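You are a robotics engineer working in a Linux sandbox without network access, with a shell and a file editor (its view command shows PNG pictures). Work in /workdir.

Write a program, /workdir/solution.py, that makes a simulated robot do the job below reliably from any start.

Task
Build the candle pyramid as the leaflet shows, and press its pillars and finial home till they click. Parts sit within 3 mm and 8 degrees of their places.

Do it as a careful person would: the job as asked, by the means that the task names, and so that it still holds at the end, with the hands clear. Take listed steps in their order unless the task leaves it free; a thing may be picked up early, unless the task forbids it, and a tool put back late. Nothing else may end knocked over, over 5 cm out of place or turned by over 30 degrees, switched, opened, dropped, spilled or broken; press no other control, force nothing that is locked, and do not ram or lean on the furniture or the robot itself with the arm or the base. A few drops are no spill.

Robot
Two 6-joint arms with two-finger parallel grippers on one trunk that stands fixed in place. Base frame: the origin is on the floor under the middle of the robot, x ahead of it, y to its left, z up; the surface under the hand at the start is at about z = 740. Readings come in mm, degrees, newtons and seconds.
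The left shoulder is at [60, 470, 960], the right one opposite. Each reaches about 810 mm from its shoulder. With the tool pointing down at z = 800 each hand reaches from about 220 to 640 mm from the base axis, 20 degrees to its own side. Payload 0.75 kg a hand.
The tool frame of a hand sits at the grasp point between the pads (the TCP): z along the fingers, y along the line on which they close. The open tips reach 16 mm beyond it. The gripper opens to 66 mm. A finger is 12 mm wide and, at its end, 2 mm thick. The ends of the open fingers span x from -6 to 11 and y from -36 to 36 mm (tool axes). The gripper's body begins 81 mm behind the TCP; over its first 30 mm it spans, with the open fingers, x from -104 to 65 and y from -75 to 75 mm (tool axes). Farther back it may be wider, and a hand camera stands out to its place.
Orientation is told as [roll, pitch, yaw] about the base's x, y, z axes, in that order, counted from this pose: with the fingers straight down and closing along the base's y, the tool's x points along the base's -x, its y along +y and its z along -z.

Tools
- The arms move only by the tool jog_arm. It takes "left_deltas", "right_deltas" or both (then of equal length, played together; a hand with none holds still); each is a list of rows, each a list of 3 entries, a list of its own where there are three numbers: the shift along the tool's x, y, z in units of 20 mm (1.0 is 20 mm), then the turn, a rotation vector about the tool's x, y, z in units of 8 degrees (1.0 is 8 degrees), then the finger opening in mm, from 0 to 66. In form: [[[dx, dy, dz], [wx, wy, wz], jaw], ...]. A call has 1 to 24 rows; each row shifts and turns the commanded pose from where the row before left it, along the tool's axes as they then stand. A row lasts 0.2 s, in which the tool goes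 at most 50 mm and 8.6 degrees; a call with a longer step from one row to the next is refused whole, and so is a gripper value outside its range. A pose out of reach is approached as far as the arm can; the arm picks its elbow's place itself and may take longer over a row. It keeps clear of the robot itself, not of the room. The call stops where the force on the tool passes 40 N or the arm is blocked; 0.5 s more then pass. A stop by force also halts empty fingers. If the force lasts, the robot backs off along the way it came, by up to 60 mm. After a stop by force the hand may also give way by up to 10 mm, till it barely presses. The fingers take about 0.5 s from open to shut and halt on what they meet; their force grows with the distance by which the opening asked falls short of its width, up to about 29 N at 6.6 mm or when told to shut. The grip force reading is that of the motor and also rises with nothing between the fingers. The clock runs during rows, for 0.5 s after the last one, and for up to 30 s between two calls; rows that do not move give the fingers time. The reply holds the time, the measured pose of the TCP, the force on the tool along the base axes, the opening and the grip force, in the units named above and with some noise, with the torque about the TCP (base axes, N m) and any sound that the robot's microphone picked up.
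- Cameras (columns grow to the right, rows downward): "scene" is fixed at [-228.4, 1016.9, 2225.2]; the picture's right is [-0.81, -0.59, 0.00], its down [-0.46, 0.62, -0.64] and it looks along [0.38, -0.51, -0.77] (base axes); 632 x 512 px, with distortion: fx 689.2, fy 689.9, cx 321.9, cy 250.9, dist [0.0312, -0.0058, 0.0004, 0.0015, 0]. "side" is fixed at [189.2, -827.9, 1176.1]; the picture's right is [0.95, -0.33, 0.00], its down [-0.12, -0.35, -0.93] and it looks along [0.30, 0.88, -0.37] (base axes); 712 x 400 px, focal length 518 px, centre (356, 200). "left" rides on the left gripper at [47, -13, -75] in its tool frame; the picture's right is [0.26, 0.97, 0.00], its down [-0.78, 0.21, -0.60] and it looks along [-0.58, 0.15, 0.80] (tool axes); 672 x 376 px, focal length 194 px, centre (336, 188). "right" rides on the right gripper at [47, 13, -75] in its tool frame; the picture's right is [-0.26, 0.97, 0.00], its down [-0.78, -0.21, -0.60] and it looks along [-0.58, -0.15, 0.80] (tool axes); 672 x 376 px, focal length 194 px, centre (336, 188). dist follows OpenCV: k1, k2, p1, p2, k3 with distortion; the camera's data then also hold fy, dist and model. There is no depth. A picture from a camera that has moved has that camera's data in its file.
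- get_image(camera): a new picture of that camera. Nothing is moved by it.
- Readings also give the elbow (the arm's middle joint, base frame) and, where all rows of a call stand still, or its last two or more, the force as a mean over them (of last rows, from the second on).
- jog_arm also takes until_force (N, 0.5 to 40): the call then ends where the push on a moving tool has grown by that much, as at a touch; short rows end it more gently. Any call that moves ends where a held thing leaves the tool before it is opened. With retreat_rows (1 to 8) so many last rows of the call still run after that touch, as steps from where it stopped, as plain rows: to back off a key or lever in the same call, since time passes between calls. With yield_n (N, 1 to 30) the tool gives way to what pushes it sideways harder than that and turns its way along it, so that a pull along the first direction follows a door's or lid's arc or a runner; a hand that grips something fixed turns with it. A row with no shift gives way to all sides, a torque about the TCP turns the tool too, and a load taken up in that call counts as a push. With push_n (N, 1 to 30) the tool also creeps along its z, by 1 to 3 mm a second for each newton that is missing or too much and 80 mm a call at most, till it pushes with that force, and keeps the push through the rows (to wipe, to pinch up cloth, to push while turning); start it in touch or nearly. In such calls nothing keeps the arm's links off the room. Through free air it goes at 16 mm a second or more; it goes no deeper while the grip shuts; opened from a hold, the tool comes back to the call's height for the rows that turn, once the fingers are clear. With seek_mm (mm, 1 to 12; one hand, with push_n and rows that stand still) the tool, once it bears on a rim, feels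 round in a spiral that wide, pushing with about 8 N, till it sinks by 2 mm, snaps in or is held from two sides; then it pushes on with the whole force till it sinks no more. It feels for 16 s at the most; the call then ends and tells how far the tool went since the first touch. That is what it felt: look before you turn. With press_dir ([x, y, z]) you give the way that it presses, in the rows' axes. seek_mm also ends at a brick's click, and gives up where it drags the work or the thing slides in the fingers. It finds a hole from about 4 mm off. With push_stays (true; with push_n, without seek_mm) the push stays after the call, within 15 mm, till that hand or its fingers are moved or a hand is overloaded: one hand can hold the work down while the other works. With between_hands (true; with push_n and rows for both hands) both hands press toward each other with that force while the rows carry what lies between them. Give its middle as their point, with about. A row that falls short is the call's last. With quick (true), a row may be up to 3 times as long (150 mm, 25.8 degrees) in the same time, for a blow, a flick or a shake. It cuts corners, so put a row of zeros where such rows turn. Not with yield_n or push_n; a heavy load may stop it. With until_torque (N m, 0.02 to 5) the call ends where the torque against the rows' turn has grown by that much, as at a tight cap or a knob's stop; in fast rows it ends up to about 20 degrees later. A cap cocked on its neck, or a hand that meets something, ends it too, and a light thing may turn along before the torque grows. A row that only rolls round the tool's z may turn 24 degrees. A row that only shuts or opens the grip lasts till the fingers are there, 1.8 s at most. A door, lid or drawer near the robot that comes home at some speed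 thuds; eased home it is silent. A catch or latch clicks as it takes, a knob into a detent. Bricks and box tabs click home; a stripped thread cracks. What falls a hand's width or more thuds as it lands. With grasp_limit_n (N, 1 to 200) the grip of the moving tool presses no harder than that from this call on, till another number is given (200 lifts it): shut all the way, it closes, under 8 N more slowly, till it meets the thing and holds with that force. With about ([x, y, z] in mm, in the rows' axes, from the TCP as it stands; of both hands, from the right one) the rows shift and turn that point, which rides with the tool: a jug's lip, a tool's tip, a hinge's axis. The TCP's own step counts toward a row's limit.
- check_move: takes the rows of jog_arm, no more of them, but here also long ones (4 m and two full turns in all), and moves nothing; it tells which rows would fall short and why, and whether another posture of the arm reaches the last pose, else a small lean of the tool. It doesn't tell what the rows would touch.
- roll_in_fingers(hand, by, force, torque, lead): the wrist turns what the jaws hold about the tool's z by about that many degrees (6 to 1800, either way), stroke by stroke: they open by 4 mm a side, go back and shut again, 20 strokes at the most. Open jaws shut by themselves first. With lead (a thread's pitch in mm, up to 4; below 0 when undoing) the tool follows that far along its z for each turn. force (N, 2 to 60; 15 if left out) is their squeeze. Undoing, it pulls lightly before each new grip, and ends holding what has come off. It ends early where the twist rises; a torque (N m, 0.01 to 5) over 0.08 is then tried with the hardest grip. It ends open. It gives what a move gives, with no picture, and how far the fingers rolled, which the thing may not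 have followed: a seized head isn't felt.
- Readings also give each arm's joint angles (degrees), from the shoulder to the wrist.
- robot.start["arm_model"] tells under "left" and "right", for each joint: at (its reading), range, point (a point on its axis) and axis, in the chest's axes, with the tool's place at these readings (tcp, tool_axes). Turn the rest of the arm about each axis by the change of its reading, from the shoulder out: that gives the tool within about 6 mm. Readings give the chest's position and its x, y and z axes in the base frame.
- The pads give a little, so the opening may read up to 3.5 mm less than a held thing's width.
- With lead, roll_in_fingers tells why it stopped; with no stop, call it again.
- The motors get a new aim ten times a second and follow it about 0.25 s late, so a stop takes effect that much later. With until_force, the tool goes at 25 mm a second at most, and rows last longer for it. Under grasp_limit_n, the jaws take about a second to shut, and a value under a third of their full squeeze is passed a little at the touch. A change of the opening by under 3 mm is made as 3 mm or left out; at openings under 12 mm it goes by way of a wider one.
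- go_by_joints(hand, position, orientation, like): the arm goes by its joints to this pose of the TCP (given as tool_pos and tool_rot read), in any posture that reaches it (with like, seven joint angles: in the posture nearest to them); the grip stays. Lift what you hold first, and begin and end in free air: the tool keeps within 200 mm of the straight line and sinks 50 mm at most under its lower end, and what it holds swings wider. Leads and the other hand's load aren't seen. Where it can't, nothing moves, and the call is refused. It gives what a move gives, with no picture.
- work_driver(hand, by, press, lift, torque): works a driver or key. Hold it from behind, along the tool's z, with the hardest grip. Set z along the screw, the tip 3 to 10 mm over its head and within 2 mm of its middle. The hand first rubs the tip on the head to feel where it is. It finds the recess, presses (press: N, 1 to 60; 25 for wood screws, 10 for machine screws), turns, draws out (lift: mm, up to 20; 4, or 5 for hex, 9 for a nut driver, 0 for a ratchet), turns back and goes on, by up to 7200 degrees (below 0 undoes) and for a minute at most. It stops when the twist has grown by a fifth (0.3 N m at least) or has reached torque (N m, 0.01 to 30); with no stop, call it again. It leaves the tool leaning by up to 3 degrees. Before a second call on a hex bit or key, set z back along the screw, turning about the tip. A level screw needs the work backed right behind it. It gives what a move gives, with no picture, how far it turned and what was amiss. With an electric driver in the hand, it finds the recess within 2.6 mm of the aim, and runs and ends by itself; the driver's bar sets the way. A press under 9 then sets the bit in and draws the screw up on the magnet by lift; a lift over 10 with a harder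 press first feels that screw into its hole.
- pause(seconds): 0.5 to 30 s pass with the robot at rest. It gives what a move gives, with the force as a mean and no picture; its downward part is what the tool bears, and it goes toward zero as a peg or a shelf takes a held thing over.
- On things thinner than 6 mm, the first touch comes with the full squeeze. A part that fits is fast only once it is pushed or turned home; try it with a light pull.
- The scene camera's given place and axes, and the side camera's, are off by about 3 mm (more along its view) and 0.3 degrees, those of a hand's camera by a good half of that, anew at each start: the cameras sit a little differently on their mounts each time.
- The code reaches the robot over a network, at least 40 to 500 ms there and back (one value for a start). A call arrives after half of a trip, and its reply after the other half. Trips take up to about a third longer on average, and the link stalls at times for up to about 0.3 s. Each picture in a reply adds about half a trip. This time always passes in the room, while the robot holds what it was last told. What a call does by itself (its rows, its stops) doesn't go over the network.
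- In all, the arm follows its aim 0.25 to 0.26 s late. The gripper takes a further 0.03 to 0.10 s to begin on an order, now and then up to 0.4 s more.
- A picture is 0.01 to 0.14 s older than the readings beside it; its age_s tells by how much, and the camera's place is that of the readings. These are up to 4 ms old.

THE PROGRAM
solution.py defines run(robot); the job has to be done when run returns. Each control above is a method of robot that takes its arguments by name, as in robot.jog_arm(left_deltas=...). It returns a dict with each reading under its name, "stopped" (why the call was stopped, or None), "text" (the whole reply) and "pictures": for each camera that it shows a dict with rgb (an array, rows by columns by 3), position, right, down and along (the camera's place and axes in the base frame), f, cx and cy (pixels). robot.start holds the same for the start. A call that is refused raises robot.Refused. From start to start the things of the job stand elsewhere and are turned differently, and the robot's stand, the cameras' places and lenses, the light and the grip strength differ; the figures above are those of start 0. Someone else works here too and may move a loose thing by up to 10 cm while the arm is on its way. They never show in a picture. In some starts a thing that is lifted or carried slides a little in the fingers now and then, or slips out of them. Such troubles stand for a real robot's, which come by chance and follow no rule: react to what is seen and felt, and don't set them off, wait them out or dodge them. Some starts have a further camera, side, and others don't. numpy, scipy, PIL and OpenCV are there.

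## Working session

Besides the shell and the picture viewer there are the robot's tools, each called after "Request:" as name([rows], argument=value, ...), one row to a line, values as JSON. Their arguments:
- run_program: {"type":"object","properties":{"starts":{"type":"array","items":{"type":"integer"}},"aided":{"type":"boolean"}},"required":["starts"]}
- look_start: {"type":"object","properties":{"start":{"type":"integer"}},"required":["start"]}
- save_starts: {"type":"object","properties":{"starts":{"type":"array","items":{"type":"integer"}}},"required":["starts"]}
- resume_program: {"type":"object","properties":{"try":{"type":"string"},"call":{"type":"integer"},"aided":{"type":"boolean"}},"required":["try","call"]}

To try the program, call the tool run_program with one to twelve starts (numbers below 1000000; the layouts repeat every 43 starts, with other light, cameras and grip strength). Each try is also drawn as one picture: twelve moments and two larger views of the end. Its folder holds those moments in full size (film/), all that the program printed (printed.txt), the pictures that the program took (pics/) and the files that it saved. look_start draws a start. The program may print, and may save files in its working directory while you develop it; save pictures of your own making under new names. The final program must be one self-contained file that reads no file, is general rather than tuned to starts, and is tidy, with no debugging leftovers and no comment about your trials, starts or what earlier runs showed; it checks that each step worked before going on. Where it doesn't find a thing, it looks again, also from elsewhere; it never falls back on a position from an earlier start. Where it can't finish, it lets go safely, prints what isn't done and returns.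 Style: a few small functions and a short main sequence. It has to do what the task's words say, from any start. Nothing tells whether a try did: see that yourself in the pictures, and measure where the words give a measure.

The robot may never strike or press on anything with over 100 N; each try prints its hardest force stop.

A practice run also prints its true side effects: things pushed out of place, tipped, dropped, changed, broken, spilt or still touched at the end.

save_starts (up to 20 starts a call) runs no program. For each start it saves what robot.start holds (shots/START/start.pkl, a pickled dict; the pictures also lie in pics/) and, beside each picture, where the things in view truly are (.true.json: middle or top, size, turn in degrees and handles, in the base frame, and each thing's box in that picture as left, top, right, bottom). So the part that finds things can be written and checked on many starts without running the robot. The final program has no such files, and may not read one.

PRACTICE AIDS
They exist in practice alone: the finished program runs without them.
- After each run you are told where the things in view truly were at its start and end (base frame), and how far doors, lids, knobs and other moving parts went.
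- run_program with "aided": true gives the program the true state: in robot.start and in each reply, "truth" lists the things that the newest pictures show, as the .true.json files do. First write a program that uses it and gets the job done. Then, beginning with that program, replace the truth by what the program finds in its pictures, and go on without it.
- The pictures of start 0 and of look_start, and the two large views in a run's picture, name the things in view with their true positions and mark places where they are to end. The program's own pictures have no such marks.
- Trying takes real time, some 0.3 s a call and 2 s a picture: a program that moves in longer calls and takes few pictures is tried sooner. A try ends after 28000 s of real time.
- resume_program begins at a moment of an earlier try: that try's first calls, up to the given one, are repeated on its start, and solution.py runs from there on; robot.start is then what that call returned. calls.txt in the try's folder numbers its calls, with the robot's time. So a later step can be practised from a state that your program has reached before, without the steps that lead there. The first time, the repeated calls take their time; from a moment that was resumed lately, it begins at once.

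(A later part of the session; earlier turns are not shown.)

```bash
cd /workdir; cat src/p4_view* src/p5_arm*
```

```text
# ---------------------------------------------------------------- pictures

SAMPLE_GAP = 2.5
LIT_TABLE = np.array([175, 185, 162])
SEARCH = np.arange(-8.0, 8.1, 0.5)


def colour_features(rgb):
    r, g, b = np.moveaxis(np.log(rgb + 10.0), -1, 0)
    return np.stack([(r + g + b) / 3, r - g, b - g], -1)


def colour_table():
    """For 64 levels of red, green and blue: how well each colour class explains them (0 to 1)."""
    features = colour_features(np.moveaxis(np.mgrid[2:256:4, 2:256:4, 2:256:4], 0, -1).reshape(-1, 3))
    fit = np.zeros((len(features), BLACK + 1), np.float32)
    for colour, mean, root in COLOURS:
        z = (features - mean) @ np.array(root)
        fit[:, colour] += abs(np.linalg.det(root)) * (1 + (z * z).sum(1) / 6) ** -4.5
    return (fit / (fit.max(1, keepdims=True) + 0.01)) ** 0.7


def table_gain(pictures):
    """The colour gain that gives the lit table, which fills most of the work area, its usual colour."""
    spots, samples = np.mgrid[280:680:6, -600:600:6, TABLE_Z:TABLE_Z + 1].reshape(3, -1).T, []
    for view in map(View, pictures):
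        uv = view.project(spots)
        u, v = uv[view.inside(uv) & (np.linalg.norm(spots - view.T[:3, 3], axis=1) < 450)].astype(int).T
        samples.append(view.rgb[v, u])
    rgb = np.vstack(samples)
    rgb = rgb[colour_features(rgb)[:, 0] > 4.5]
    chroma = colour_features(rgb)[:, 1:]
    table = rgb[np.linalg.norm(chroma - np.median(chroma, 0), axis=1) < 0.08]
    low, high = np.percentile(table.sum(1), (50, 85))
    return LIT_TABLE / np.median(table[(table.sum(1) >= low) & (table.sum(1) <= high)], 0)


def camera_pose(picture):
    axes = np.array([picture[k] for k in ("right", "down", "along")]).T
    return pose(picture["position"], Rotation.from_matrix(axes).as_matrix())


class View:
    """One picture of a hand camera, and the camera's pose."""

    def __init__(self, picture, gain=1.0):
        self.rgb = picture["rgb"].astype(np.float32) * np.float32(gain)
        self.f, self.centre = picture["f"], np.array([picture["cx"], picture["cy"]]) - PIXEL_OFFSET
        self.size = np.array(self.rgb.shape[1::-1])
        self.T = camera_pose(picture)
        level = np.minimum(cv2.GaussianBlur(self.rgb, (0, 0), 0.6), 255).astype(np.int32) // 4
        self.code = (level[..., 0] * 64 + level[..., 1]) * 64 + level[..., 2]

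    def pixels(self, points):
        """Pixels of points in the camera's frame."""
        return self.centre + self.f * points[..., :2] / np.maximum(points[..., 2:], 1.0)

    def project(self, points):
        return self.pixels(apply(inverse(self.T), points))

    def rays(self, uv):
        return np.c_[(uv - self.centre) / self.f, np.ones(len(uv))] @ self.T[:3, :3].T

    def inside(self, uv, margin=2):
        return ((uv > margin) & (uv < self.size - 1 - margin)).all(-1)

    def agreement(self, uv, colour):
        """How well the pixels at uv show these colours (0 to 1)."""
        u, v = (np.clip(uv[..., k] + 0.5, 0, self.size[k] - 1).astype(int) for k in (0, 1))
        return COLOUR_FIT[self.code[v, u], colour]

    def cast(self, uv, bodies):
        """What the model shows at these pixels: depth, body index (-1: none), colour and normal."""
        rays = self.rays(uv)
        depth = np.where(rays[:, 2] < -0.01, (TABLE_Z - 0.3 - self.T[2, 3]) / np.minimum(rays[:, 2], -0.01), 1e5)
        owner, colour, normal = np.full(len(uv), -1), np.full(len(uv), TABLE), np.tile(UP, (len(uv), 1))
        for i, body in enumerate(bodies):
            corners = apply(inverse(self.T) @ body.T, body.shape.corners)
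            box = self.pixels(corners)
            low, high = box.min(1), box.max(1)
            behind = corners[..., 2].min(1) < 1
            low[behind], high[behind] = -1e9, 1e9
            near = np.flatnonzero(((uv > low.min(0)) & (uv < high.max(0))).all(1))
            if not len(near):
                continue
            origin, local = apply(inverse(body.T), self.T[:3, 3]), rays[near] @ body.T[:3, :3]
            u, v = uv[near].T
            within = (u > low[:, :1]) & (u < high[:, :1]) & (v > low[:, 1:]) & (v < high[:, 1:])
            for k in np.flatnonzero(within.any(1)):
                t, n = body.shape.cast(origin, local[within[k]], k)
                index = near[within[k]]
                closer = t < depth[index]
                index = index[closer]
                depth[index], owner[index], colour[index] = t[closer], i, body.shape.colours[k]
                normal[index] = n[closer] @ body.T[:3, :3].T
        return depth, owner, colour, normal

    def paint(self, bodies):
        """A quick picture of the colours that the model expects."""
        canvas = np.full(self.code.shape, TABLE, np.uint8)
        solids = [(colour, apply(body.T, rings.reshape(-1, 3))) for body in bodies for colour, rings in body.shape.solids]
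        for colour, points in sorted(solids, key=lambda solid: solid[1][:, 2].max()):
            points = apply(inverse(self.T), points)
            if points[:, 2].max() > 5:
                hull = cv2.convexHull(np.clip(self.pixels(points) * 4, -1e5, 1e5).astype(np.int32))
                cv2.fillConvexPoly(canvas, hull, int(colour), shift=2)
        return canvas

    def outline(self, body):
        """Evenly spaced points on a body's silhouette and creases, with their directions (camera frame)."""
        T = inverse(self.T) @ body.T
        a, b, first, second = np.moveaxis(body.shape.edges, 1, 0)
        eye = inverse(T)[:3, 3] - a
        front = np.c_[(eye * first).sum(1), (eye * second).sum(1)] > 0
        index = np.flatnonzero((front[:, 0] != front[:, 1]) | (front[:, 0] & body.shape.sharp))
        a, b = apply(T, a[index]), apply(T, b[index])
        pieces = np.ceil(np.linalg.norm(b - a, axis=1) / 10 + 1e-9).astype(int)
        edge = np.repeat(np.arange(len(index)), pieces)
        start = (np.arange(len(edge)) - (np.cumsum(pieces) - pieces)[edge]) / pieces[edge]
        p, q = (a[edge] + (b - a)[edge] * s[:, None] for s in (start, start + 1 / pieces[edge]))
        seen = (np.minimum(p[:, 2], q[:, 2]) > 15) & (self.inside(self.pixels(p)) | self.inside(self.pixels(q)))
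        ends = np.r_[0, np.cumsum(np.linalg.norm(self.pixels(q) - self.pixels(p), axis=1) * seen)]
        at = np.arange(SAMPLE_GAP / 2, ends[-1], SAMPLE_GAP)
        piece = np.searchsorted(ends, at) - 1
        edge = edge[piece]
        along = start[piece] + (at - ends[piece]) / np.diff(ends)[piece] / pieces[edge]
        return a[edge] + (b - a)[edge] * along[:, None], unit(b - a)[edge], np.c_[index[edge], along]


class Edges:
    """The edges of some bodies that the model expects to be visible in a view."""

    def __init__(self, view, bodies, wanted):
        outlines = [view.outline(bodies[i]) for i in wanted]
        self.body = np.repeat(wanted, [len(o[0]) for o in outlines])
        points, tangents, self.source = (np.concatenate(column) for column in zip(*outlines))
        self.uv, self.depth, self.points = view.pixels(points), points[:, 2], apply(view.T, points)
        self.across = unit((view.pixels(points + 0.1 * tangents) - self.uv)[:, ::-1] * [1, -1])
        self.keep(view.inside(self.uv, 4) & (view.cast(self.uv, bodies)[0] > self.depth - 0.4))
        sides = np.concatenate([self.uv - 0.9 * self.across, self.uv + 0.9 * self.across])
        _, owner, colour, normal = (x.reshape(2, len(self.uv), *x.shape[1:]) for x in view.cast(sides, bodies))
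        self.colour, self.owner, self.lit = colour.T, owner.T, normal[1, :, 2] - normal[0, :, 2]
        crease = ((normal[0] * normal[1]).sum(1) < 0.6) & (colour[0] != BLACK)
        self.keep(((colour[0] != colour[1]) | crease) & (self.owner == self.body[:, None]).any(1))
        finger = np.array([body.kind.endswith("finger") for body in bodies] + [False])
        self.keep(finger[self.body] | ~finger[self.owner].any(1))

    def keep(self, mask):
        self.__dict__ = {name: value[mask] for name, value in vars(self).items()}

    def evidence(self, view, scale=1.0):
        """For each edge and each offset across it: how much the picture looks like this edge there."""
        scale = np.reshape(scale, (-1, 1))
        across = (scale * self.across)[:, None]
        uv = (self.uv[:, None] + SEARCH[:, None] * across).astype(np.float32)
        along = (0.8 * across[..., ::-1] * [1, -1]).astype(np.float32)
        line = sum(cv2.remap(view.rgb, uv + k * along, None, cv2.INTER_CUBIC, borderMode=cv2.BORDER_REPLICATE)
                   for k in (-1, 0, 1)) / 3
        change = line[:, 3:] + line[:, 2:-1] - line[:, 1:-2] - line[:, :-3]
        slope = np.linalg.norm(change, axis=2) / 3
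        left, peak, right = slope[:, :-2], slope[:, 1:-1], slope[:, 2:]
        is_peak = (peak >= left) & (peak > right)
        offset = SEARCH[2:-3] + 0.25 + 0.25 * (left - right) / np.minimum(left - 2 * peak + right, -1e-6) * is_peak
        contrast = peak / (line[:, 2:-3].mean(2) + 50)
        strength = is_peak * contrast ** 2 / (contrast ** 2 + 0.1 ** 2)
        for side, sign in enumerate((-1, 1)):
            beside = self.uv[:, None] + (offset + 1.4 * sign)[..., None] * across
            colour = self.colour[:, side, None]
            strength *= 0.06 + np.maximum(view.agreement(beside, colour), 0.5 * (colour == HOLE))
        same = self.colour[:, 0] == self.colour[:, 1]
        brighter = np.where(same, np.tanh(3 * self.lit), np.tanh(4 * np.diff(LIGHTNESS[self.colour])[:, 0]))
        agrees = brighter[:, None] * change[:, 1:-1].sum(2) / (3 ** 1.5 * peak + 1e-6)
        return offset * scale, strength * np.clip(0.8 + agrees, 0.05, 1) * np.where(same, 0.6, 1)[:, None]

    def pull(self, view):
        """Pixels by which each edge moves across itself per mm that its point moves in the base frame."""
        tilt = -(self.across * (self.uv - view.centre)).sum(1) / view.f
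        return view.f / self.depth[:, None] * np.c_[self.across, tilt] @ view.T[:3, :3].T

    def jacobian(self, view, centre):
        """Pixels per mm and degree of a step of the edges' body about this centre."""
        pull = self.pull(view)
        return np.c_[pull, np.cross(self.points - centre, pull) * np.pi / 180]


def soft_match(offset, strength, expected, sigma):
    """The likeliest miss of each edge from its expected offset, and the trust in it."""
    miss = offset - expected[:, None]
    weight = strength * np.exp(-0.5 * (miss / np.reshape(sigma, (-1, 1))) ** 2)
    total = weight.sum(1)
    return (weight * miss).sum(1) / (total + 1e-9), total / (total + 0.15)


# ---------------------------------------------------------------- arms

SHOULDERS = {"left": (60, 470, 960), "right": (60, -470, 960)}
JOINT_LOW = np.array([-120, -95, 20, -168, 16, -168])
JOINT_HIGH = np.array([120, 68, 168, 168, 120, 168])
JOINT_SLACK = np.array([5, 1.5, 6, 8, 8, 8])
JOINT_AXES = (2, 1, 1, 0, 1, 0)
UPPER_ARM, FOREARM, HAND = (60, 0, 300), 300, 199.7
STIFFNESS = np.array([43, 265, 227, 78, 37, 10.4])
ARM_MODEL_ERROR = (0.25, 0.25, 0.25, 0.07, 0.07, 0.07)


class Trouble(Exception):
    """A step that didn't work out, with the thing that may be elsewhere than it was thought to be."""

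    def __init__(self, text, suspect=None):
        super().__init__(text)
        self.suspect = suspect


def joint_frames(q):
    """The frames of the six joints and of the tool, seen from the shoulder."""
    links = (turn("z", q[0]), turn("y", q[1]), shift(*UPPER_ARM) @ turn("y", q[2] - 90),
             shift(FOREARM) @ turn("x", q[3]), turn("y", q[4]), turn("x", q[5]), shift(HAND) @ turn("y", 90))
    return list(itertools.accumulate(links, np.matmul))


def joint_jacobian(q):
    """The tool's step (mm and degrees) per degree of each joint."""
    *frames, tool = joint_frames(q)
    axes = np.array([F[:3, k] for F, k in zip(frames, JOINT_AXES)])
    levers = tool[:3, 3] - np.array(frames)[:, :3, 3]
    return np.c_[np.radians(np.cross(axes, levers)), axes].T


def joint_solution(T):
    """Joints for tool poses seen from the shoulder, with the wrist bent down (out of reach: a straight arm)."""
    x, y, z = np.moveaxis(T[..., :3, 3] - HAND * T[..., :3, 2], -1, 0)
    upper, offset = math.hypot(*UPPER_ARM), math.atan2(UPPER_ARM[0], UPPER_ARM[2])
    waist, reach = np.arctan2(y, x), np.sqrt(x * x + y * y + z * z)
    lift = np.arccos(np.clip((upper ** 2 + reach ** 2 - FOREARM ** 2) / (2 * upper * reach), -1, 1))
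    elbow = np.arccos(np.clip((reach ** 2 - upper ** 2 - FOREARM ** 2) / (2 * upper * FOREARM), -1, 1)) + offset
    shoulder = np.arctan2(np.hypot(x, y), z) - lift - offset
    slope = shoulder + elbow
    along = np.stack([np.cos(waist) * np.sin(slope), np.sin(waist) * np.sin(slope), np.cos(slope)], -1)
    across = np.stack([-np.sin(waist), np.cos(waist), 0 * waist], -1)
    M = np.stack([along, across, np.cross(along, across)], -2) @ T[..., :3, :3]
    wrist = [np.arctan2(M[..., 1, 2], -M[..., 2, 2]), np.arccos(np.clip(M[..., 0, 2], -1, 1)),
             np.arctan2(M[..., 0, 1], -M[..., 0, 0])]
    return np.degrees(np.stack([waist, shoulder, elbow, *wrist], -1))


def friction_band(q):
    """Middle and half width of the band by which the motors' aim leads the joints (degrees)."""
    _, _, elbow, wrist, pitch, _, tool = joint_frames(q)
    levers = np.array([elbow[:3, 3], wrist[:3, 3] - elbow[:3, 3], 80 * tool[:3, 2]])
    loads = np.cross(UP, levers) / 100
    shoulder_load, elbow_load = np.array([[1, 0.8, 0.3], [0, 0.8, 0.3]]) @ loads @ elbow[:3, 1]
    middle = [0, -0.27 * shoulder_load, -0.15 * elbow_load, -0.6 * loads[2] @ wrist[:3, 0], 0, 0]
    return np.array(middle), np.array([0.11, 0.19 * max(shoulder_load, 1.5), 0.41, 0.08, 0.17, 0.04])


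def rows_between(poses, opening):
    """The rows of jog_arm that lead through these tool poses."""
    steps = [step_between(np.eye(4), inverse(A) @ B) for A, B in zip(poses, poses[1:])]
    return [[(s[:3] / 20).tolist(), (s[3:] / 8).tolist(), float(opening)] for s in steps]


class Linkage(Node):
    """The six joints, whose unknowns are the offsets of their readings."""

    def __init__(self, parent):
        super().__init__(np.eye(4), parent)
        self.q, self.offsets = np.zeros(6), np.zeros(6)

    def spread(self):
        return self.parent.spread() @ joint_jacobian(self.q + self.offsets)

    def correct(self, step):
        self.offsets = self.offsets + step
        self.local = joint_frames(self.q + self.offsets)[-1]


class Arm:
    """An arm with its gripper and camera. Joint values are readings; poses are estimates of the true ones."""

    def __init__(self, robot, side, belief):
        self.robot, self.side, self.belief = robot, side, belief
        self.stand = belief.reset(Node(shift(*SHOULDERS[side])), (5, 5, 5, 0.4, 0.4, 0.4))
        self.linkage = belief.reset(Linkage(self.stand), (0.7, 0.5, 0.5, 3, 3, 3))
        self.tool = belief.reset(Node(np.eye(4), self.linkage), ARM_MODEL_ERROR)
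        self.mounts = [inverse(self.read_pose(robot.start)) @ camera_pose(robot.start["pictures"][side])]
        self.camera = belief.reset(Node(self.mounts[0], self.tool), (1.3, 1.3, 1.3, 0.2, 0.2, 0.2))
        self.fingers = [Body(kind, np.eye(4), self.tool) for kind in ("finger", "other finger")]
        self.read(robot.start)
        self.opening, self.gain, self.held, self.grip = 66.0, 1.0, None, None
        self.trim, self.clicks = np.zeros((2, 6)), 0
        self.aim, self.astray = self.q + friction_band(self.q)[0], False

    @property
    def q(self):
        return self.linkage.q

    def read_pose(self, reply):
        spin = Rotation.from_euler("xyz", reply[self.side + "_tool_rot"], degrees=True).as_matrix()
        return pose(reply[self.side + "_tool_pos"], spin * [-1, 1, -1])

    def read(self, reply):
        self.width, self.force = reply[self.side + "_width"], np.array(reply[self.side + "_contact_force"])
        for finger, sign in zip(self.fingers, (1, -1)):
            finger.local = shift(0, sign * self.width / 2)
        self.reading = self.read_pose(reply)
        self.take_pose(self.reading)

    def take_pose(self, T):
        self.assume(joint_solution(inverse(shift(*SHOULDERS[self.side])) @ T))

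    def assume(self, q):
        self.belief.fade(self.tool, math.exp(-(np.linalg.norm(q - self.q) + 1) / 25), ARM_MODEL_ERROR)
        self.linkage.q = q
        self.linkage.correct(np.zeros(6))

    def pose_at(self, q):
        return self.stand.T @ joint_frames(q + self.linkage.offsets)[-1] @ self.tool.local

    def joints_for(self, T):
        return joint_solution(inverse(self.stand.T) @ T @ inverse(self.tool.local)) - self.linkage.offsets

    def lead(self, q, heading):
        """By how much the aim has to lead joints that move in these directions (-1 to 1)."""
        middle, half = friction_band(q)
        return middle + self.trim[0] + heading * (half + self.trim[1])

    def follow(self, path, speed=230.0, free=True):
        """Go through joint waypoints at about this speed (mm/s). Moves in free air improve the friction model."""
        if (np.minimum(path[-1] - JOINT_LOW, JOINT_HIGH - path[-1]) < -JOINT_SLACK).any():
            raise Trouble("out of reach")
        aims, points = [self.aim], [self.q, *path]
            heading = np.clip((b - a) / 0.05, -1, 1)
            aims += [a + self.lead(a, heading), b + self.lead(b, heading)]
        self.jog(paced(aims, speed))
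        error = points[-1] - self.q
        dev_follow(self, error, heading, free)  #dev
        if free and (self.astray or np.abs(error).max() > 1.5):
            self.aim, self.astray = self.aim - 0.7 * error, False
        elif free:
            self.trim += np.clip(error, -0.4, 0.4) * [0.2 + 0 * heading, 0.06 * heading]

    def slide(self, T, speed=120.0, free=True):
        """Move the tool along a straight line."""
        step = step_between(self.tool.T, T)
        shares = np.linspace(0, 1, 2 + int(np.linalg.norm(step[:3]) / 15))[1:]
        self.follow([self.joints_for(nudged(self.tool.T, share * step)) for share in shares], speed, free)

    def push_down(self, forces, give):
        """Push straight down at the fingertips, ever harder, till there is a click or the tool sinks by too much."""
        start, clicks, drift = self.tool.T, self.clicks, np.zeros(6)
        for force in forces:
            sunk = start[2, 3] - self.tool.T[2, 3]
            if self.clicks > clicks or sunk > give:
                break
            q = self.joints_for(shift(0, 0, -sunk) @ start)
            drift += 0.6 * (q - self.q)
            levers = np.degrees(lever(12 * start[:3, 2]) @ joint_jacobian(q + self.linkage.offsets))[2] / 1000
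            bend = np.degrees(-force * levers / STIFFNESS)
            aims = paced([self.aim, q + drift + bend + self.lead(q, np.tanh(3 * bend))], 70)
            self.jog(aims + aims[-1:] * 2)
            log("  push", force, "bend", bend, "force", self.force, "moved", step_between(start, self.tool.T), "dq", self.q - q, self.width)  #dev
        self.follow([self.q], 90, free=False)

    def jog(self, aims):
        """Send the motors through these aims, one row each."""
        for k in range(0, len(aims), 24):
            poses = [joint_frames(q)[-1] for q in [self.aim, *aims[k:k + 24]]]
            try:
                reply = self.robot.jog_arm(**{self.side + "_deltas": rows_between(poses, self.opening)})
            except self.robot.Refused as refusal:
                raise Trouble(str(refusal)) from refusal
            self.aim = aims[k:k + 24][-1]
            self.clicks += bool(re.search("heard:.*(snap|click)", reply["text"]))
            self.read(reply)
            if reply["stopped"] or "out of reach" in reply["text"]:
                middle, half = friction_band(self.q)
                self.aim, self.astray = self.q + np.clip(0, middle - half, middle + half), True
                raise Trouble(reply["stopped"] or "out of reach")

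    def set_opening(self, opening):
        self.opening = opening
        self.jog([self.aim] * 2)

    def picture(self):
        picture = self.robot.get_image(camera=self.side)["pictures"][self.side]
        self.mounts.append(inverse(self.reading) @ camera_pose(picture))
        mount = nudged(self.mounts[0], np.mean([step_between(self.mounts[0], M) for M in self.mounts], 0))
        self.take_pose(camera_pose(picture) @ inverse(mount))
        return picture

    def view(self, picture, q):
        """The view of a picture that was taken at these joints."""
        view = View(picture, self.gain)
        view.arm, view.q = self, q
        return self.place(view)

    def place(self, view):
        """Give a view the pose that is now believed for it, with the fingers and what they hold."""
        now = self.tool.T
        then = self.pose_at(view.q) @ inverse(now)
        view.T = then @ self.camera.T
        view.hand = [Body(body.kind, then @ body.T) for body in self.fingers + [self.held] if body]
        return view


def paced(points, speed, swing=7.8):
    """Joint values, one per row, along straight joint paths through the points, with a soft start and end."""
    dense = np.vstack([points[0]] + [np.linspace(a, b, 2 + int(np.abs(b - a).max() / 6))[1:]
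                                     for a, b in zip(points, points[1:])])
    poses = [joint_frames(q)[-1] for q in dense]
    steps = np.array([step_between(A, B) for A, B in zip(poses, poses[1:])])
    effort = np.max([np.linalg.norm(steps[:, :3], axis=1) / (0.2 * speed), np.linalg.norm(steps[:, 3:], axis=1) / swing,
                     np.abs(np.diff(dense, axis=0)).max(1) / 12], 0)
    ends = np.r_[0, np.cumsum(effort + 1e-6)]
    count = math.ceil(ends[-1] + 1)
    shares = np.r_[0.5, np.ones(count - 2), 0.5]
    at = np.cumsum(shares) / shares.sum() * ends[-1]
    return list(np.array([np.interp(at, ends, column) for column in dense.T]).T)
```

```bash
cd /workdir; cat src/p6_fit*
```

```text
# ---------------------------------------------------------------- fitting the model to pictures

def normal_equations(J, miss, trust, sigma, body, depth):
    """Information on a body's step from its edges, capped by what its shape's errors allow."""
    weight = trust / np.maximum(sigma, 0.9) ** 2
    H, g = (J.T * weight) @ J, (J.T * weight) @ miss
    error = 0.08 + 0.0006 * depth + 0.001 * body.shape.radius
    cap = np.linalg.inv(np.eye(6) + H * np.repeat([error, math.degrees(error / body.shape.radius)], 3) ** 2)
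    return cap @ H, cap @ g


def usable_edges(view, bodies, wanted):
    """The wanted bodies' edges; of the fingers only the ends, whose shape is known well."""
    edges = Edges(view, bodies, [bodies.index(body) for body in wanted])
    for body in wanted:
        if body.kind.endswith("finger"):
            edges.keep((edges.body != bodies.index(body)) | (apply(inverse(body.T), edges.points)[:, 2] > -22))
    return edges


def refine(belief, view, camera, bodies, wanted):
    """Correct all estimated poses till the wanted bodies' edges match the view."""
    total, H = np.zeros(len(belief.P)), 0 * belief.P
    for shrink in (1.0, 0.45, 0.2, 0.09, 0.04):
        view.T = camera.T
        edges = usable_edges(view, bodies, wanted)
        sigma, groups = np.zeros(len(edges.uv)), []
        for i in np.unique(edges.body):
            body, rows = bodies[i], edges.body == i
            G = belief.sensitivity(body, body.middle) - belief.sensitivity(camera, body.middle)
            J = edges.jacobian(view, body.middle)[rows]
            sigma[rows] = np.clip(1.3 * shrink * np.sqrt((J @ (G @ belief.P @ G.T) * J).sum(1).mean()), 0.8, 16)
            groups.append((body, rows, G, J, edges.depth[rows].mean()))
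        if not groups:
            return
        offset, strength = edges.evidence(view, np.maximum(sigma / 3, 1))
        step = np.zeros(len(total))
        for narrow in (1.0, 0.8, 0.65, 0.5):
            H, g = 0 * belief.P, 0 * total
            for body, rows, G, J, depth in groups:
                width = np.maximum(narrow * sigma[rows], 0.7)
                miss, trust = soft_match(offset[rows], strength[rows], J @ (G @ step), width)
                A, b = normal_equations(J, miss, trust, width, body, depth)
                H, g = H + G.T @ A @ G, g + G.T @ b
            step += np.linalg.solve(np.eye(len(g)) + belief.P @ H, belief.P @ g - total - step)
        belief.correct(step)
        total += step
        if sigma.max() < 1.2 and shrink < 1:
            break
    P = np.linalg.solve(np.eye(len(H)) + belief.P @ H, belief.P)
    belief.P, view.T = (P + P.T) / 2, camera.T


def matches(view, bodies, wanted, sigma=0.8):
    """For each wanted body: how many edge points should be visible, and the share that the view bears out."""
    edges = usable_edges(view, bodies, wanted)
    if not len(edges.uv):
        return {body: (0, 0.0) for body in wanted}
    trust = soft_match(*edges.evidence(view), np.zeros(len(edges.uv)), sigma)[1]
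    rows = {body: edges.body == bodies.index(body) for body in wanted}
    return {body: (own.sum(), trust[own].sum() / max(own.sum(), 1)) for body, own in rows.items()}


def fit_alone(body, views, others, sigmas=(3.0, 1.6, 0.9)):
    """Fit one body to several views whose poses are taken as true; returns the share of edges borne out."""
    prior = np.diag(1 / np.array([3, 3, 1.5, 5, 5, 7]) ** 2)
    for sigma in sigmas:
        edges = [(Edges(view, [body] + others + view.hand, [0]), view) for view in views]
        parts = [(*e.evidence(view), e.jacobian(view, body.middle)) for e, view in edges if len(e.uv)]
        if not parts:
            return 0.0
        offset, strength, J = (np.concatenate(column) for column in zip(*parts))
        step = np.zeros(6)
        for width in np.geomspace(sigma, max(sigma / 2, 0.7), 5):
            miss, trust = soft_match(offset, strength, J @ step, width)
            step += np.linalg.solve((J.T * trust) @ J + prior, (J.T * trust) @ miss - prior @ step)
        body.local = nudged(body.local @ shift(*body.shape.middle), step) @ shift(*-body.shape.middle)
    return trust.sum() / (len(trust) + 10)


# ---------------------------------------------------------------- searching the table

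SUPPORTS = {"left board": 8.0, "right board": 8.0, "base": DISC}
CELL, LEVEL = 4.0, 7.0
SEARCH_AREA = (200, 740, -660, 640)
RESTS = {
    "base": [UP], "left board": [UP], "right board": [UP], "leaflet": [UP],
    "turntable": [UP, (0.38, 0, 0.92)], "hub": [UP, (0.25, 0, 0.97)], "yoke": [UP],
    "fir": [UP, (1, 0, -0.14)], "toadstool": [UP, (1, 0, 0.21)], "snowman": [UP, (1, 0, -0.1)],
    "finial": [UP, (1, 0, 0)], "candle": [UP, (1, 0, 0)], "pillar": [(1, 0, 0)], "spindle": [(1, 0, 0.09)],
    "vane": [(0.16, 0.99, 0), (0, 0.83, -0.55), (0.16, -0.99, 0.02), (0, -0.83, 0.55)],
}
PERIODS = {"base": 180, "turntable": 120, "hub": 60}
TWINS = {"vane": shift(0, 0, 19) @ turn("x", 180), "finial": shift(0, 0, 44) @ turn("x", 180),
         "candle": shift(0, 0, 67) @ turn("x", 180), "pillar": shift(0, 0, 127) @ turn("x", 180)}
GOOD_FIT = 0.45
SQUARED = ("left board", "right board", "leaflet")


def floor_heights(bodies, xy):
    """The height of the table, a board or the base's disc at these places."""
    heights = np.full(len(xy), TABLE_Z)
    for body in bodies:
        if body.kind in SUPPORTS:
            T, (normals, offsets) = body.T, body.shape.planes[0]
            over = ((xy - T[:2, 3]) @ T[:2, :2] @ normals[2:, :2].T < offsets[2:]).all(1)
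            heights[over] = TABLE_Z + SUPPORTS[body.kind]
    return heights


def resting_poses(kind, step=10):
    """The poses in which a thing may rest on the plane z = 0, with its middle over the origin."""
    shape, poses = SHAPES[kind], []
    for up in RESTS[kind]:
        T = pose(np.zeros(3), Rotation.align_vectors([UP], [up])[0].as_matrix())
        T = shift(*-apply(T, shape.middle)[:2], -apply(T, shape.vertices)[:, 2].min()) @ T
        upright = np.array_equal(up, UP)
        yaws = range(-15, 16, 3) if kind in SQUARED else [0] if upright and kind != "yoke" else range(0, 360, step)
        poses += [turn("z", yaw) @ T for yaw in yaws]
    return poses


class Sweep:
    """For a grid of points over the table: how clearly the views show each colour there, unexplained."""

    def __init__(self, views, bodies, area=SEARCH_AREA, levels=9):
        self.xy = np.moveaxis(np.mgrid[area[0]:area[1]:CELL, area[2]:area[3]:CELL], 0, -1)
        self.size = self.xy.shape[:2]
        self.allowed = np.ones(self.size, bool)
        self.floor = floor_heights(bodies, self.xy.reshape(-1, 2))
        ground = np.c_[self.xy.reshape(-1, 2), self.floor].astype(np.float32)
        self.news, weights = np.zeros((levels, len(ground), BLACK + 1), np.float32), np.full((levels, len(ground)), 0.3)
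        for view in views:
            fit, painted = COLOUR_FIT[view.code.ravel()], view.paint(bodies).reshape(-1, 1)
            expected = np.maximum(np.take_along_axis(fit, painted, 1), (painted == WOOD) * fit[:, BLADE:BLADE + 1])
            news, free = fit - expected, (view.paint(view.hand).ravel() == TABLE) & (painted[:, 0] <= WOOD)
            news[:, TABLE] = expected[:, 0]
            for level in range(levels):
                points = apply(inverse(view.T), ground + UP * LEVEL * (level + 0.5))
                uv = view.pixels(points)
                seen = np.flatnonzero(view.inside(uv) & (points[:, 2] > 20))
                pixel = np.round(uv[seen]).astype(int) @ [1, view.size[0]]
                weight = free[pixel] * np.minimum(300 ** 2 / (points[seen] ** 2).sum(1), 1.5)
                self.news[level, seen] += news[pixel] * weight[:, None].astype(np.float32)
                weights[level, seen] += weight
        self.news /= weights[..., None]

    def erase(self, body):
        """Take the evidence around a body as explained."""
        cells = np.round((apply(body.T, body.shape.skin(CELL)[0])[:, :2] - self.xy[0, 0]) / CELL).astype(int)
        taken = np.zeros(self.size, np.uint8)
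        taken[tuple(np.clip(cells, 0, np.array(self.size) - 1).T)] = 1
        self.news[:, cv2.dilate(taken, np.ones((3, 3))).ravel() > 0, TABLE + 1:] = 0

    def locate(self, kind, views, others):
        """The thing of this kind that the views bear out, or None. Each round tries the next likeliest spots."""
        shape, tried = SHAPES[kind], []
        for count in (4, 8, 6, 6, 6, 6, 6):
            guesses = [T for T in self.guesses(kind, count) if not any(alike(kind, T, other) for other in tried)]
            tried += guesses
            body, score = best_fit(kind, guesses, views, others)
            if score > 0.3 and kind in TWINS:
                body, score = better_twin(body, score, views, others)
            if score > (0.3 if kind in SUPPORTS else GOOD_FIT):
                self.erase(body)
                return body
            for T in tried if count > 4 else ():
                self.allowed &= np.linalg.norm(self.xy - apply(T, shape.middle)[:2], axis=-1) > 12 + shape.radius / 4
        return None

    def table_outline(self):
        """The convex outline of the area in which the views show the table and the known bodies."""
        known = cv2.blur(self.news[0, :, TABLE].reshape(self.size), (5, 5)) > 0.55
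        _, labels, stats, _ = cv2.connectedComponentsWithStats(known.astype(np.uint8))
        return cv2.convexHull(self.xy[labels == 1 + stats[1:, cv2.CC_STAT_AREA].argmax()].astype(np.float32))[:, 0]

    def guesses(self, kind, count):
        """The best few resting poses of a thing, with its middle over an allowed cell."""
        shape = SHAPES[kind]
        points, colours = shape.skin(shape.radius / 9)
        used, colours = np.unique(colours, return_inverse=True)
        news = self.news[..., used].reshape(len(self.news), *self.size, -1)
        width = int(min(np.median(np.ptp(shape.vertices, axis=0)), 60) / CELL) | 1
        around = np.array([cv2.blur(np.maximum(level, 0), (2 * width + 1,) * 2) for level in news])
        news = news - 0.6 * around.reshape(news.shape)
        news[:, [0, -1]] = news[:, :, [0, -1]] = 0
        news = news.reshape(len(news), -1, len(used))
        window = (int(shape.radius / CELL) | 1,) * 2
        main = cv2.blur(news[..., np.bincount(colours).argmax()].max(0).reshape(self.size), window) * self.allowed
        cells = np.argsort((0.6 * cv2.dilate(main, np.ones(window)) - main - 10 * self.allowed).ravel())[:1500]
        found = []
        for T in resting_poses(kind):
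            at = apply(T, points)
            pick = np.flatnonzero(at[:, 2] < LEVEL * len(news))
            pick = pick[::len(pick) // 90 + 1]
            spots = np.stack(np.divmod(cells, self.size[1]), -1)[:, None] + np.round(at[pick, :2] / CELL).astype(int)
            index = np.clip(spots, 0, np.array(self.size) - 1) @ [self.size[1], 1]
            score = news[(at[pick, 2] / LEVEL).astype(int), index, colours[pick]].mean(1)
            found += [(score[k], cells[k], T) for k in np.argsort(-score)[:count * 4]]
        best = []
        for _, cell, T in sorted(found, key=lambda guess: -guess[0])[:300]:
            T = shift(*self.xy.reshape(-1, 2)[cell], self.floor[cell]) @ T
            if len(best) < count and not any(alike(kind, T, other) for other in best):
                best.append(T)
        return best


def depth_inside(outline, xy):
    """How far points lie inside a convex outline."""
    inward = unit(np.roll(outline, -1, 0) - outline)[:, ::-1] * [-1, 1]
    return (xy @ inward.T - (inward * outline).sum(1)).min(-1)


def alike(kind, A, B):
    """Whether two poses of a thing are so close that a fit would bring them together."""
    shape = SHAPES[kind]
    apart = np.linalg.norm(apply(A, shape.middle) - apply(B, shape.middle))
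    axes = (0, 2) if kind == "vane" else (2,)
    return apart < 8 + shape.radius / 4 and all(angle_between(A[:3, k], B[:3, k]) < 28 for k in axes)


def best_views(views, point, count):
    """The views that show a point best."""
    def worth(view):
        around = view.project(point + 12 * np.vstack([np.eye(3), -np.eye(3)]))
        free = view.inside(around, 4) & (view.cast(around, view.hand)[1] < 0)
        return free.mean() / np.linalg.norm(point - view.T[:3, 3]) * (apply(inverse(view.T), point)[2] > 0)
    ranked = sorted(((worth(view), k) for k, view in enumerate(views)), reverse=True)
    return [views[k] for value, k in ranked[:count] if value > 0.3 * ranked[0][0]]


def colour_share(body, views, others, rival=None):
    """The share of a body's visible surface (outside a rival) that has its colour, which no other body accounts for."""
    points = apply(body.T, body.shape.skin(body.shape.radius / (25 if rival else 10))[0])
    if rival:
        points = points[rival.shape.gaps(apply(inverse(rival.T), points)) > 2.5]
    total, count = 0.0, 5
    for view in views:
        uv = view.project(points)
        uv = uv[view.inside(uv)]
        _, owner, colour, _ = view.cast(uv, [body] + others + view.hand)
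        uv, colour = uv[owner == 0], colour[owner == 0]
        total += (view.agreement(uv, colour) - 0.7 * view.agreement(uv, view.cast(uv, others)[2])).sum()
        count += len(uv)
    return total / count


def best_yaw(body, views):
    """The turn about its own axis at which a body's cups, sockets or slots show best."""
    points, colours = body.shape.skin(2.5)
    detail = colours != np.bincount(colours).argmax()

    def shown(yaw):
        at = apply(body.T @ turn("z", yaw), points[detail])
        return sum(view.agreement(view.project(at), colours[detail]).sum() for view in views)
    return max(range(-PERIODS[body.kind] // 2, PERIODS[body.kind] // 2, 3), key=shown)


def best_fit(kind, guesses, views, others):
    """Fit each guessed pose to the views; returns the best body and its score."""
    best = (None, -1.0)
    for T in guesses:
        body = Body(kind, T)
        chosen = best_views(views, body.middle, 4)
        score = fit_alone(body, chosen, others)
        if kind in PERIODS:
            body.local = body.local @ turn("z", best_yaw(body, chosen))
            score = fit_alone(body, chosen, others)
        score = math.sqrt(score * max(colour_share(body, chosen, others), 0))
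        if kind not in SQUARED and apply(body.T, body.shape.vertices)[:, 2].min() < TABLE_Z - 8:
            score = 0.0
        best = max(best, (body, score), key=lambda fit: fit[1])
    return best


def better_twin(body, score, views, others, margin=0.0):
    """A fitted body and its score, or the same the other way round where the views favour that."""
    twin, twin_score = best_fit(body.kind, [body.T @ TWINS[body.kind]], views, others)
    chosen = best_views(views, body.middle, 4)
    gain = twin_score - score + colour_share(twin, chosen, others, body) - colour_share(body, chosen, others, twin)
    log("  twin", body.kind, round(score, 2), round(twin_score, 2), round(gain, 2))  #dev
    return (twin, twin_score) if gain > margin else (body, score)
```

```bash
cd /workdir; cat src/p7_plan*
```

```text
# ---------------------------------------------------------------- planning grasps and paths

PLATFORM_EDGE, PLATFORM_TOP = 180.0, 840.0
FULL_TURN = range(0, 360, 15)
CLEAR_ENOUGH, BRUSH = 12.0, 1.5


@functools.cache
def hand_shape(opening):
    return Shape(SOLIDS["palm"] + copies(SOLIDS["finger"], [shift(0, opening / 2)])
                 + copies(SOLIDS["other finger"], [shift(0, -opening / 2)]))


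def coarse_skin(shape):
    return shape.skin(2.5 + 2.5 * (shape.radius // 100))[0]


class Obstacles:
    """The table, the robot's platform and the surfaces of some bodies. What things lie on may be brushed."""

    def __init__(self, bodies):
        skins = [apply(body.T, coarse_skin(body.shape)) - UP * BRUSH * (body.kind in SUPPORTS) for body in bodies]
        self.points = np.vstack([np.zeros((0, 3)), *skins]).T.astype(np.float32, order="C")
        self.supports = [Body(body.kind, body.T) for body in bodies if body.kind in SUPPORTS]

    def distance(self, shape, T):
        """How far a shape at this pose is from the bodies, up to a limit."""
        local = (T[:3, :3].T.astype(np.float32) @ self.points).T - (T[:3, 3] @ T[:3, :3]).astype(np.float32)
        return shape.gaps(local, 22).min(initial=22)

    def clearance(self, shape, T):
        """How far a shape at this pose is from everything, up to a limit."""
        corners = apply(T, shape.vertices)
        floor = (corners[:, 2] - floor_heights(self.supports, corners[:, :2])).min() + BRUSH
        platform = np.maximum(corners[:, 0] - PLATFORM_EDGE, corners[:, 2] - PLATFORM_TOP).min()
        return min(self.distance(shape, T), floor, platform - 10)


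def strain(q):
    """The cost of postures: it grows toward the ends of the joints' ranges and is infinite beyond them."""
    room = np.minimum(q - JOINT_LOW, JOINT_HIGH - q)
    upper, fore = np.radians(q[..., 1]), np.radians(q[..., 1] + q[..., 2])
    reach = UPPER_ARM[0] * np.cos(upper) + UPPER_ARM[2] * np.sin(upper) + FOREARM * np.sin(fore)
    cost = (np.maximum(1 - room / [10, 13, 30, 40, 22, 40], 0) ** 2).sum(-1) * 2 + np.maximum(220 - reach, 0) / 20
    cost += (q[..., 3] / 150) ** 2 + (q[..., 5] / 200) ** 2
    return np.where((room > 0).all(-1) & (reach > 150), cost, np.inf)


def tightness(clearance):
    """The cost of passing things this closely."""
    return np.inf if clearance < 0.8 else 6 / clearance - 0.5 if clearance < CLEAR_ENOUGH else 0.0


def cheapest(costs, extra, tries):
    """A low cost and its index. The slow extra cost is worked out for the likeliest options only."""
    best = (np.inf, None)
    for tried, k in enumerate(np.argsort(costs)):
        if not costs[k] < best[0] - 0.2 or (tried >= tries and best[1] is not None):
            break
        best = min(best, (costs[k] + extra(k), k), key=lambda option: option[0])
    return best


class Grip:
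    """A way to take a part, with the tool's pose in the part's frame as it closes in (T) and once it holds.

    The two differ where the fingers come in rolled against a flat part and turn it as they shut.
    A rough grip is only good for laying a part elsewhere.
    """

    def __init__(self, place, lean, width, cost=0.0, depth=7.0, roll=0, rough=False, spare=14):
        self.pads = shift(3.5, 0, depth)
        self.T, self.held = (place @ turn("x", angle) @ turn("y", 180 - lean) @ inverse(self.pads) for angle in (roll, 0))
        self.width, self.cost, self.rough = width, cost, rough
        self.play, self.square = 3 if rough else 1 + abs(roll) / 14, not roll
        self.opening = min(round(width + spare), 66)

    def but(self, **changes):
        grip = copy.copy(self)
        vars(grip).update(changes)
        return grip


def round_grips(*holds):
    """Grips from all leans at (height, width, cost) on a round part; the camera should see its foot."""
    return [Grip(shift(0, 0, z), lean, width, cost + abs(lean - 28) / 40, depth)
            for z, width, cost in holds for depth in (7, 12) for lean in range(-64, 69, 4)]


def side_grips(*holds):
    """Rough grips at (height, width) on a round part that lies on its side."""
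    return [Grip(shift(0, 0, z), sign * lean, width, abs(lean - 90) / 40, 13, rough=True)
            for z, width in holds for sign in (1, -1) for lean in range(42, 139, 12)]


ROOT_GRIPS = [Grip(shift(x, 0, 11) @ turn("z", flip), lean, 5, cost + abs(lean - 26) / 25 + x / 20, 8, spare=10)
              for x in (7, 11) for flip, cost, leans in ((180, 0, range(14, 39, 4)), (0, 1.5, range(-6, 43, 6))) for lean in leans]
ROLLED_GRIPS = [Grip(shift(x, 0, 12) @ turn("z", flip), lean, 5, abs(lean - 24) / 40 + 0.5 + abs(roll) / 30, 10, roll,
                     rough=flip == 0 or lean < 12)
                for x in (8, 13) for flip in (0, 180) for lean in range(-36, 37, 12) for roll in (-26, -18, -9, 9, 18, 26)]
EDGE_GRIPS = [Grip(shift(x, y, z) @ turn("x", roll + side) @ turn("z", flip), lean, width,
                   abs(lean) / 60 + abs(roll) / 20 + abs(y) / 2 + width / 40, 14, rough=True)
              for x, z, width in ((16, 9.2, 18.3), (0, 2.3, 32)) for side, sign in ((90, -1), (-90, 1)) for y in (0, 1.5 * sign)
              for flip in (0, 180) for lean in range(-54, 55, 9) for roll in (-26, -13, 0, 13, 26)]
TAB_GRIPS = [Grip(shift(0.9, y * side, -8.5) @ turn("x", -90 * side) @ turn("z", flip), lean, 9.6, 1 + abs(lean) / 60 + y / 2, 14,
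                  rough=True, spare=10)
             for side in (1, -1) for y in (0, 1.5) for flip in (90, -90) for lean in range(-81, 82, 9)]
END_GRIPS = [Grip(shift(10.6, 0.8, 12.9) @ turn("z", 90 * sign), sign * lean, 28.8, 2 + abs(lean - 39) / 20, 15.6, rough=True, spare=10)
             for sign in (1, -1) for lean in range(27, 52, 6)]
GRIPS = {
    "base": [Grip(shift(0, 0, 26) @ turn("z", yaw), lean, 21.4, abs(lean - 20) / 40, 11)
             for yaw in range(0, 180, 12) for lean in range(10, 46, 5)],
    "turntable": round_grips((35, 15.2, 0)),
    "fir": round_grips((34, 18.2, 0), (21, 22, 0.5)),
    "toadstool": round_grips((34, 24, 0.3), (22, 16, 0)),
    "snowman": round_grips((20, 22, 0.2), (36, 16.5, 0.2)),
    "candle": round_grips((52, 13.8, 0), (40, 13.8, 0.3)),
    "pillar": round_grips((103, 15.2, 0)),
    "spindle": round_grips((130, 7.4, 0.3), (114, 14.4, 0)),
    "yoke": [Grip(shift(x, 0, 5.5), lean, 16, abs(lean - 20) / 40, 10) for x in (-22, 22) for lean in range(-44, 45, 4)],
    "hub": round_grips((11, 54.2, 0)),
    "vane": ROOT_GRIPS + [grip for grip in ROLLED_GRIPS if not grip.rough],
    "finial": round_grips((32.5, 14.8, 0), (19, 10.2, 0.3)),
}
ROUGH_GRIPS = {
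    "fir": side_grips((14, 11), (34, 18.2)), "toadstool": side_grips((18, 16), (34, 24)),
    "snowman": side_grips((20, 22), (36, 16.5)), "candle": side_grips((20, 13.8), (45, 13.8)),
    "pillar": side_grips((45, 15), (75, 12)), "spindle": side_grips((80, 5.2), (114, 14.4)),
    "vane": EDGE_GRIPS + TAB_GRIPS + END_GRIPS + [grip for grip in ROLLED_GRIPS if grip.rough],
    "finial": side_grips((5, 14.6), (19, 10.2), (32.5, 14.8)),
}
PRESS_GRIPS = {
    "pillar": [Grip(shift(0, 0, 117.5 + abs(lean) / 12), lean, 7.8, abs(lean - 15) / 20, 15.5) for lean in range(-40, 41, 5)],
    "finial": [Grip(shift(0, 0, 41), lean, 7, abs(lean - 10) / 20, 15.5) for lean in range(-25, 26, 5)],
}
TURNS = {"vane": [0], "yoke": [0, 180], "base": [0, 180]}
SYMMETRY = {kind: np.array([turn("z", yaw) for yaw in TURNS.get(kind, FULL_TURN)]) for kind in GRIPS}
ENTRY = {"base": 0, "turntable": 13, "fir": 9, "toadstool": 9, "snowman": 9, "candle": 14, "pillar": 13, "yoke": 11.5,
         "spindle": 102, "hub": 16, "vane": 14, "finial": 9}
BACK_OFF, LIFT, HOVER = 35.0, 34.0, 20.0


def exits(T, lift=LIFT):
    """Where the tool stands before it closes in on a pose, and after it has lifted a part from there."""
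    return T @ shift(0, 0, -BACK_OFF), shift(0, 0, lift) @ T


class Visits:
    """The cost for an arm of holding a part by a grip, for several poses of the part."""

    def __init__(self, arm, grip, part, poses, lift):
        self.grip, self.part, self.poses = grip, part, poses
        tools = poses @ grip.T
        self.strains = strain(arm.joints_for(np.array([tools, *exits(tools, lift)]))).max(0)

    def tightness(self, k, obstacles):
        """The cost of reaching the part in between other things, and of lifting it out."""
        T = self.poses[k] @ self.grip.T
        before, above = exits(T)
        opened, shut = hand_shape(self.grip.opening), hand_shape(round(self.grip.width))
        least = opened.gaps(apply(inverse(self.grip.T), coarse_skin(self.part.shape))).min() + 4
        for shape, stop in ((opened, T), (opened, T @ shift(0, 0, -BACK_OFF / 2)), (opened, before), (shut, above)):
            if least > 0.8:
                least = min(least, obstacles.clearance(shape, stop))
        return tightness(least)

    def best(self, obstacles):
        """The lowest cost, and the part's pose for it."""
        cost, k = cheapest(self.strains, lambda k: self.tightness(k, obstacles), 6)
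        return cost, None if k is None else self.poses[k]


def equal_poses(part, poses):
    """All poses in which a part would look the same as in these."""
    if part.kind not in TURNS:
        poses = [T @ turn("z", bearing(T[2])) for T in poses]
    return np.concatenate([T @ SYMMETRY[part.kind] for T in poses])


Plan = collections.namedtuple("Plan", "cost arm grip", defaults=(np.inf, None, None))


def plan_transfer(arms, part, seats, obstacles, grips=None):
    """The best arm and grip for taking a part to one of some seats. A part in a stand must be gripped squarely."""
    starts, ends, lift = equal_poses(part, [part.T]), equal_poses(part, seats), ENTRY[part.kind] + HOVER
    options = [(arm, grip, Visits(arm, grip, part, starts, LIFT), Visits(arm, grip.but(T=grip.held), part, ends, lift))
               for arm, grip in itertools.product(arms, grips or GRIPS[part.kind]) if grip.square or not part.parent]
    least = [grip.cost + picks.strains.min() + places.strains.min() for _, grip, picks, places in options]
    taken = {}

    def extra(k):
        _, grip, picks, places = options[k]
        cost, taken[k] = picks.best(obstacles)
        return grip.cost + cost + places.best(obstacles)[0] - least[k] if np.isfinite(cost) else cost
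    cost, k = cheapest(least, extra, 24)
    if k is None:
        return Plan()
    arm, grip = options[k][:2]
    spin = inverse(part.T) @ taken[k]
    return Plan(cost, arm, grip.but(T=spin @ grip.T, held=spin @ grip.held))


def raised(arm, q, height):
    """Joints for the tool's pose at q raised by this much, drawn toward the shoulder where it has to be."""
    T = shift(0, 0, height) @ arm.pose_at(q)
    inward = unit((arm.stand.T[:3, 3] - T[:3, 3]) * [1, 1, 0])
    options = [arm.joints_for(shift(*inward * way) @ T) for way in (0, 20, 40, 70, 100, -30)]
    return next((joints for joints in options if np.isfinite(strain(joints))), None)


def hand_clearance(arm, T, obstacles):
    """How far a hand and its load would be from things, with the tool at this pose."""
    gap = obstacles.clearance(hand_shape(round(arm.width if arm.held else arm.opening)), T)
    return min(gap, obstacles.clearance(arm.held.shape, T @ arm.held.local)) if arm.held else gap


class Way:
    """The way of a hand and its load to a goal. It should keep 20 mm clear of things, less near its ends."""

    def __init__(self, arm, goal, obstacles):
        self.arm, self.goal, self.obstacles = arm, goal, obstacles
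        self.ends = [(T[:3, 3], hand_clearance(arm, T, obstacles) - 2) for T in map(arm.pose_at, (arm.q, goal))]

    def slack(self, points):
        """By how much a joint path is clearer of things than it should be."""
        poses, slack = [self.arm.pose_at(q) for q in paced(points, 70, 4)], np.inf
        for k in sorted(range(len(poses)), key=lambda k: k % 4):
            needed = min(20, *(gap + 0.2 * np.linalg.norm(poses[k][:3, 3] - end) for end, gap in self.ends))
            slack = min(slack, hand_clearance(self.arm, poses[k], self.obstacles) - needed)
            if slack < -6:
                break
        return slack

    def over_the_top(self):
        """Paths that rise, cross and come down again, the lowest first."""
        heights = (0, 30, 70, 120, 180, 250)
        starts, goals = ([raised(self.arm, q, height) if height else q for height in heights] for q in (self.arm.q, self.goal))
        for i, j in sorted(itertools.product(range(len(heights)), repeat=2), key=sum):
            if starts[i] is not None and goals[j] is not None:
                yield [starts[i]][:i] + [goals[j]][:j] + [self.goal]

    def detour(self, slack):
        """A path that is found by branching out at random from both ends, or None."""
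        random, trees = np.random.default_rng(0), ([[self.arm.q]], [[self.goal]])
        for k in range(500):
            branch = trees[k % 2][random.integers(len(trees[k % 2]))]
            q = branch[-1] + random.normal(0, (10, 10, 14, 8, 12, 10)) * random.uniform(0.2, 1.2)
            near = min(np.linalg.norm(self.arm.pose_at(q)[:3, 3] - end) for end, _ in self.ends) < 200
            if near and np.isfinite(strain(q)) and self.slack([branch[-1], q]) >= slack:
                trees[k % 2].append(branch + [q])
                for other in sorted(trees[1 - k % 2], key=lambda other: np.linalg.norm(other[-1] - q) + 30 * len(other))[:2]:
                    if self.slack([q, other[-1]]) >= slack:
                        return self.shortened(other + [q] + branch[::-1] if k % 2 else branch + [q] + other[::-1], slack)
        return None

    def shortened(self, points, slack):
        """The waypoints after the first that can't be left out."""
        k = next((k for k in range(len(points) - 1, 1, -1) if self.slack([points[0], points[k]]) >= slack), 1)
        return [points[k]] + (self.shortened(points[k:], slack) if k < len(points) - 1 else [])

    def path(self):
        """Joint waypoints to the goal, or None."""
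        best = (-5.0, None)
        for path in self.over_the_top():
            best = max(best, (self.slack([self.arm.q, *path]), path), key=lambda option: option[0])
            if best[0] >= 0:
                return path
        return self.detour(0) or best[1] or self.detour(-5)
```

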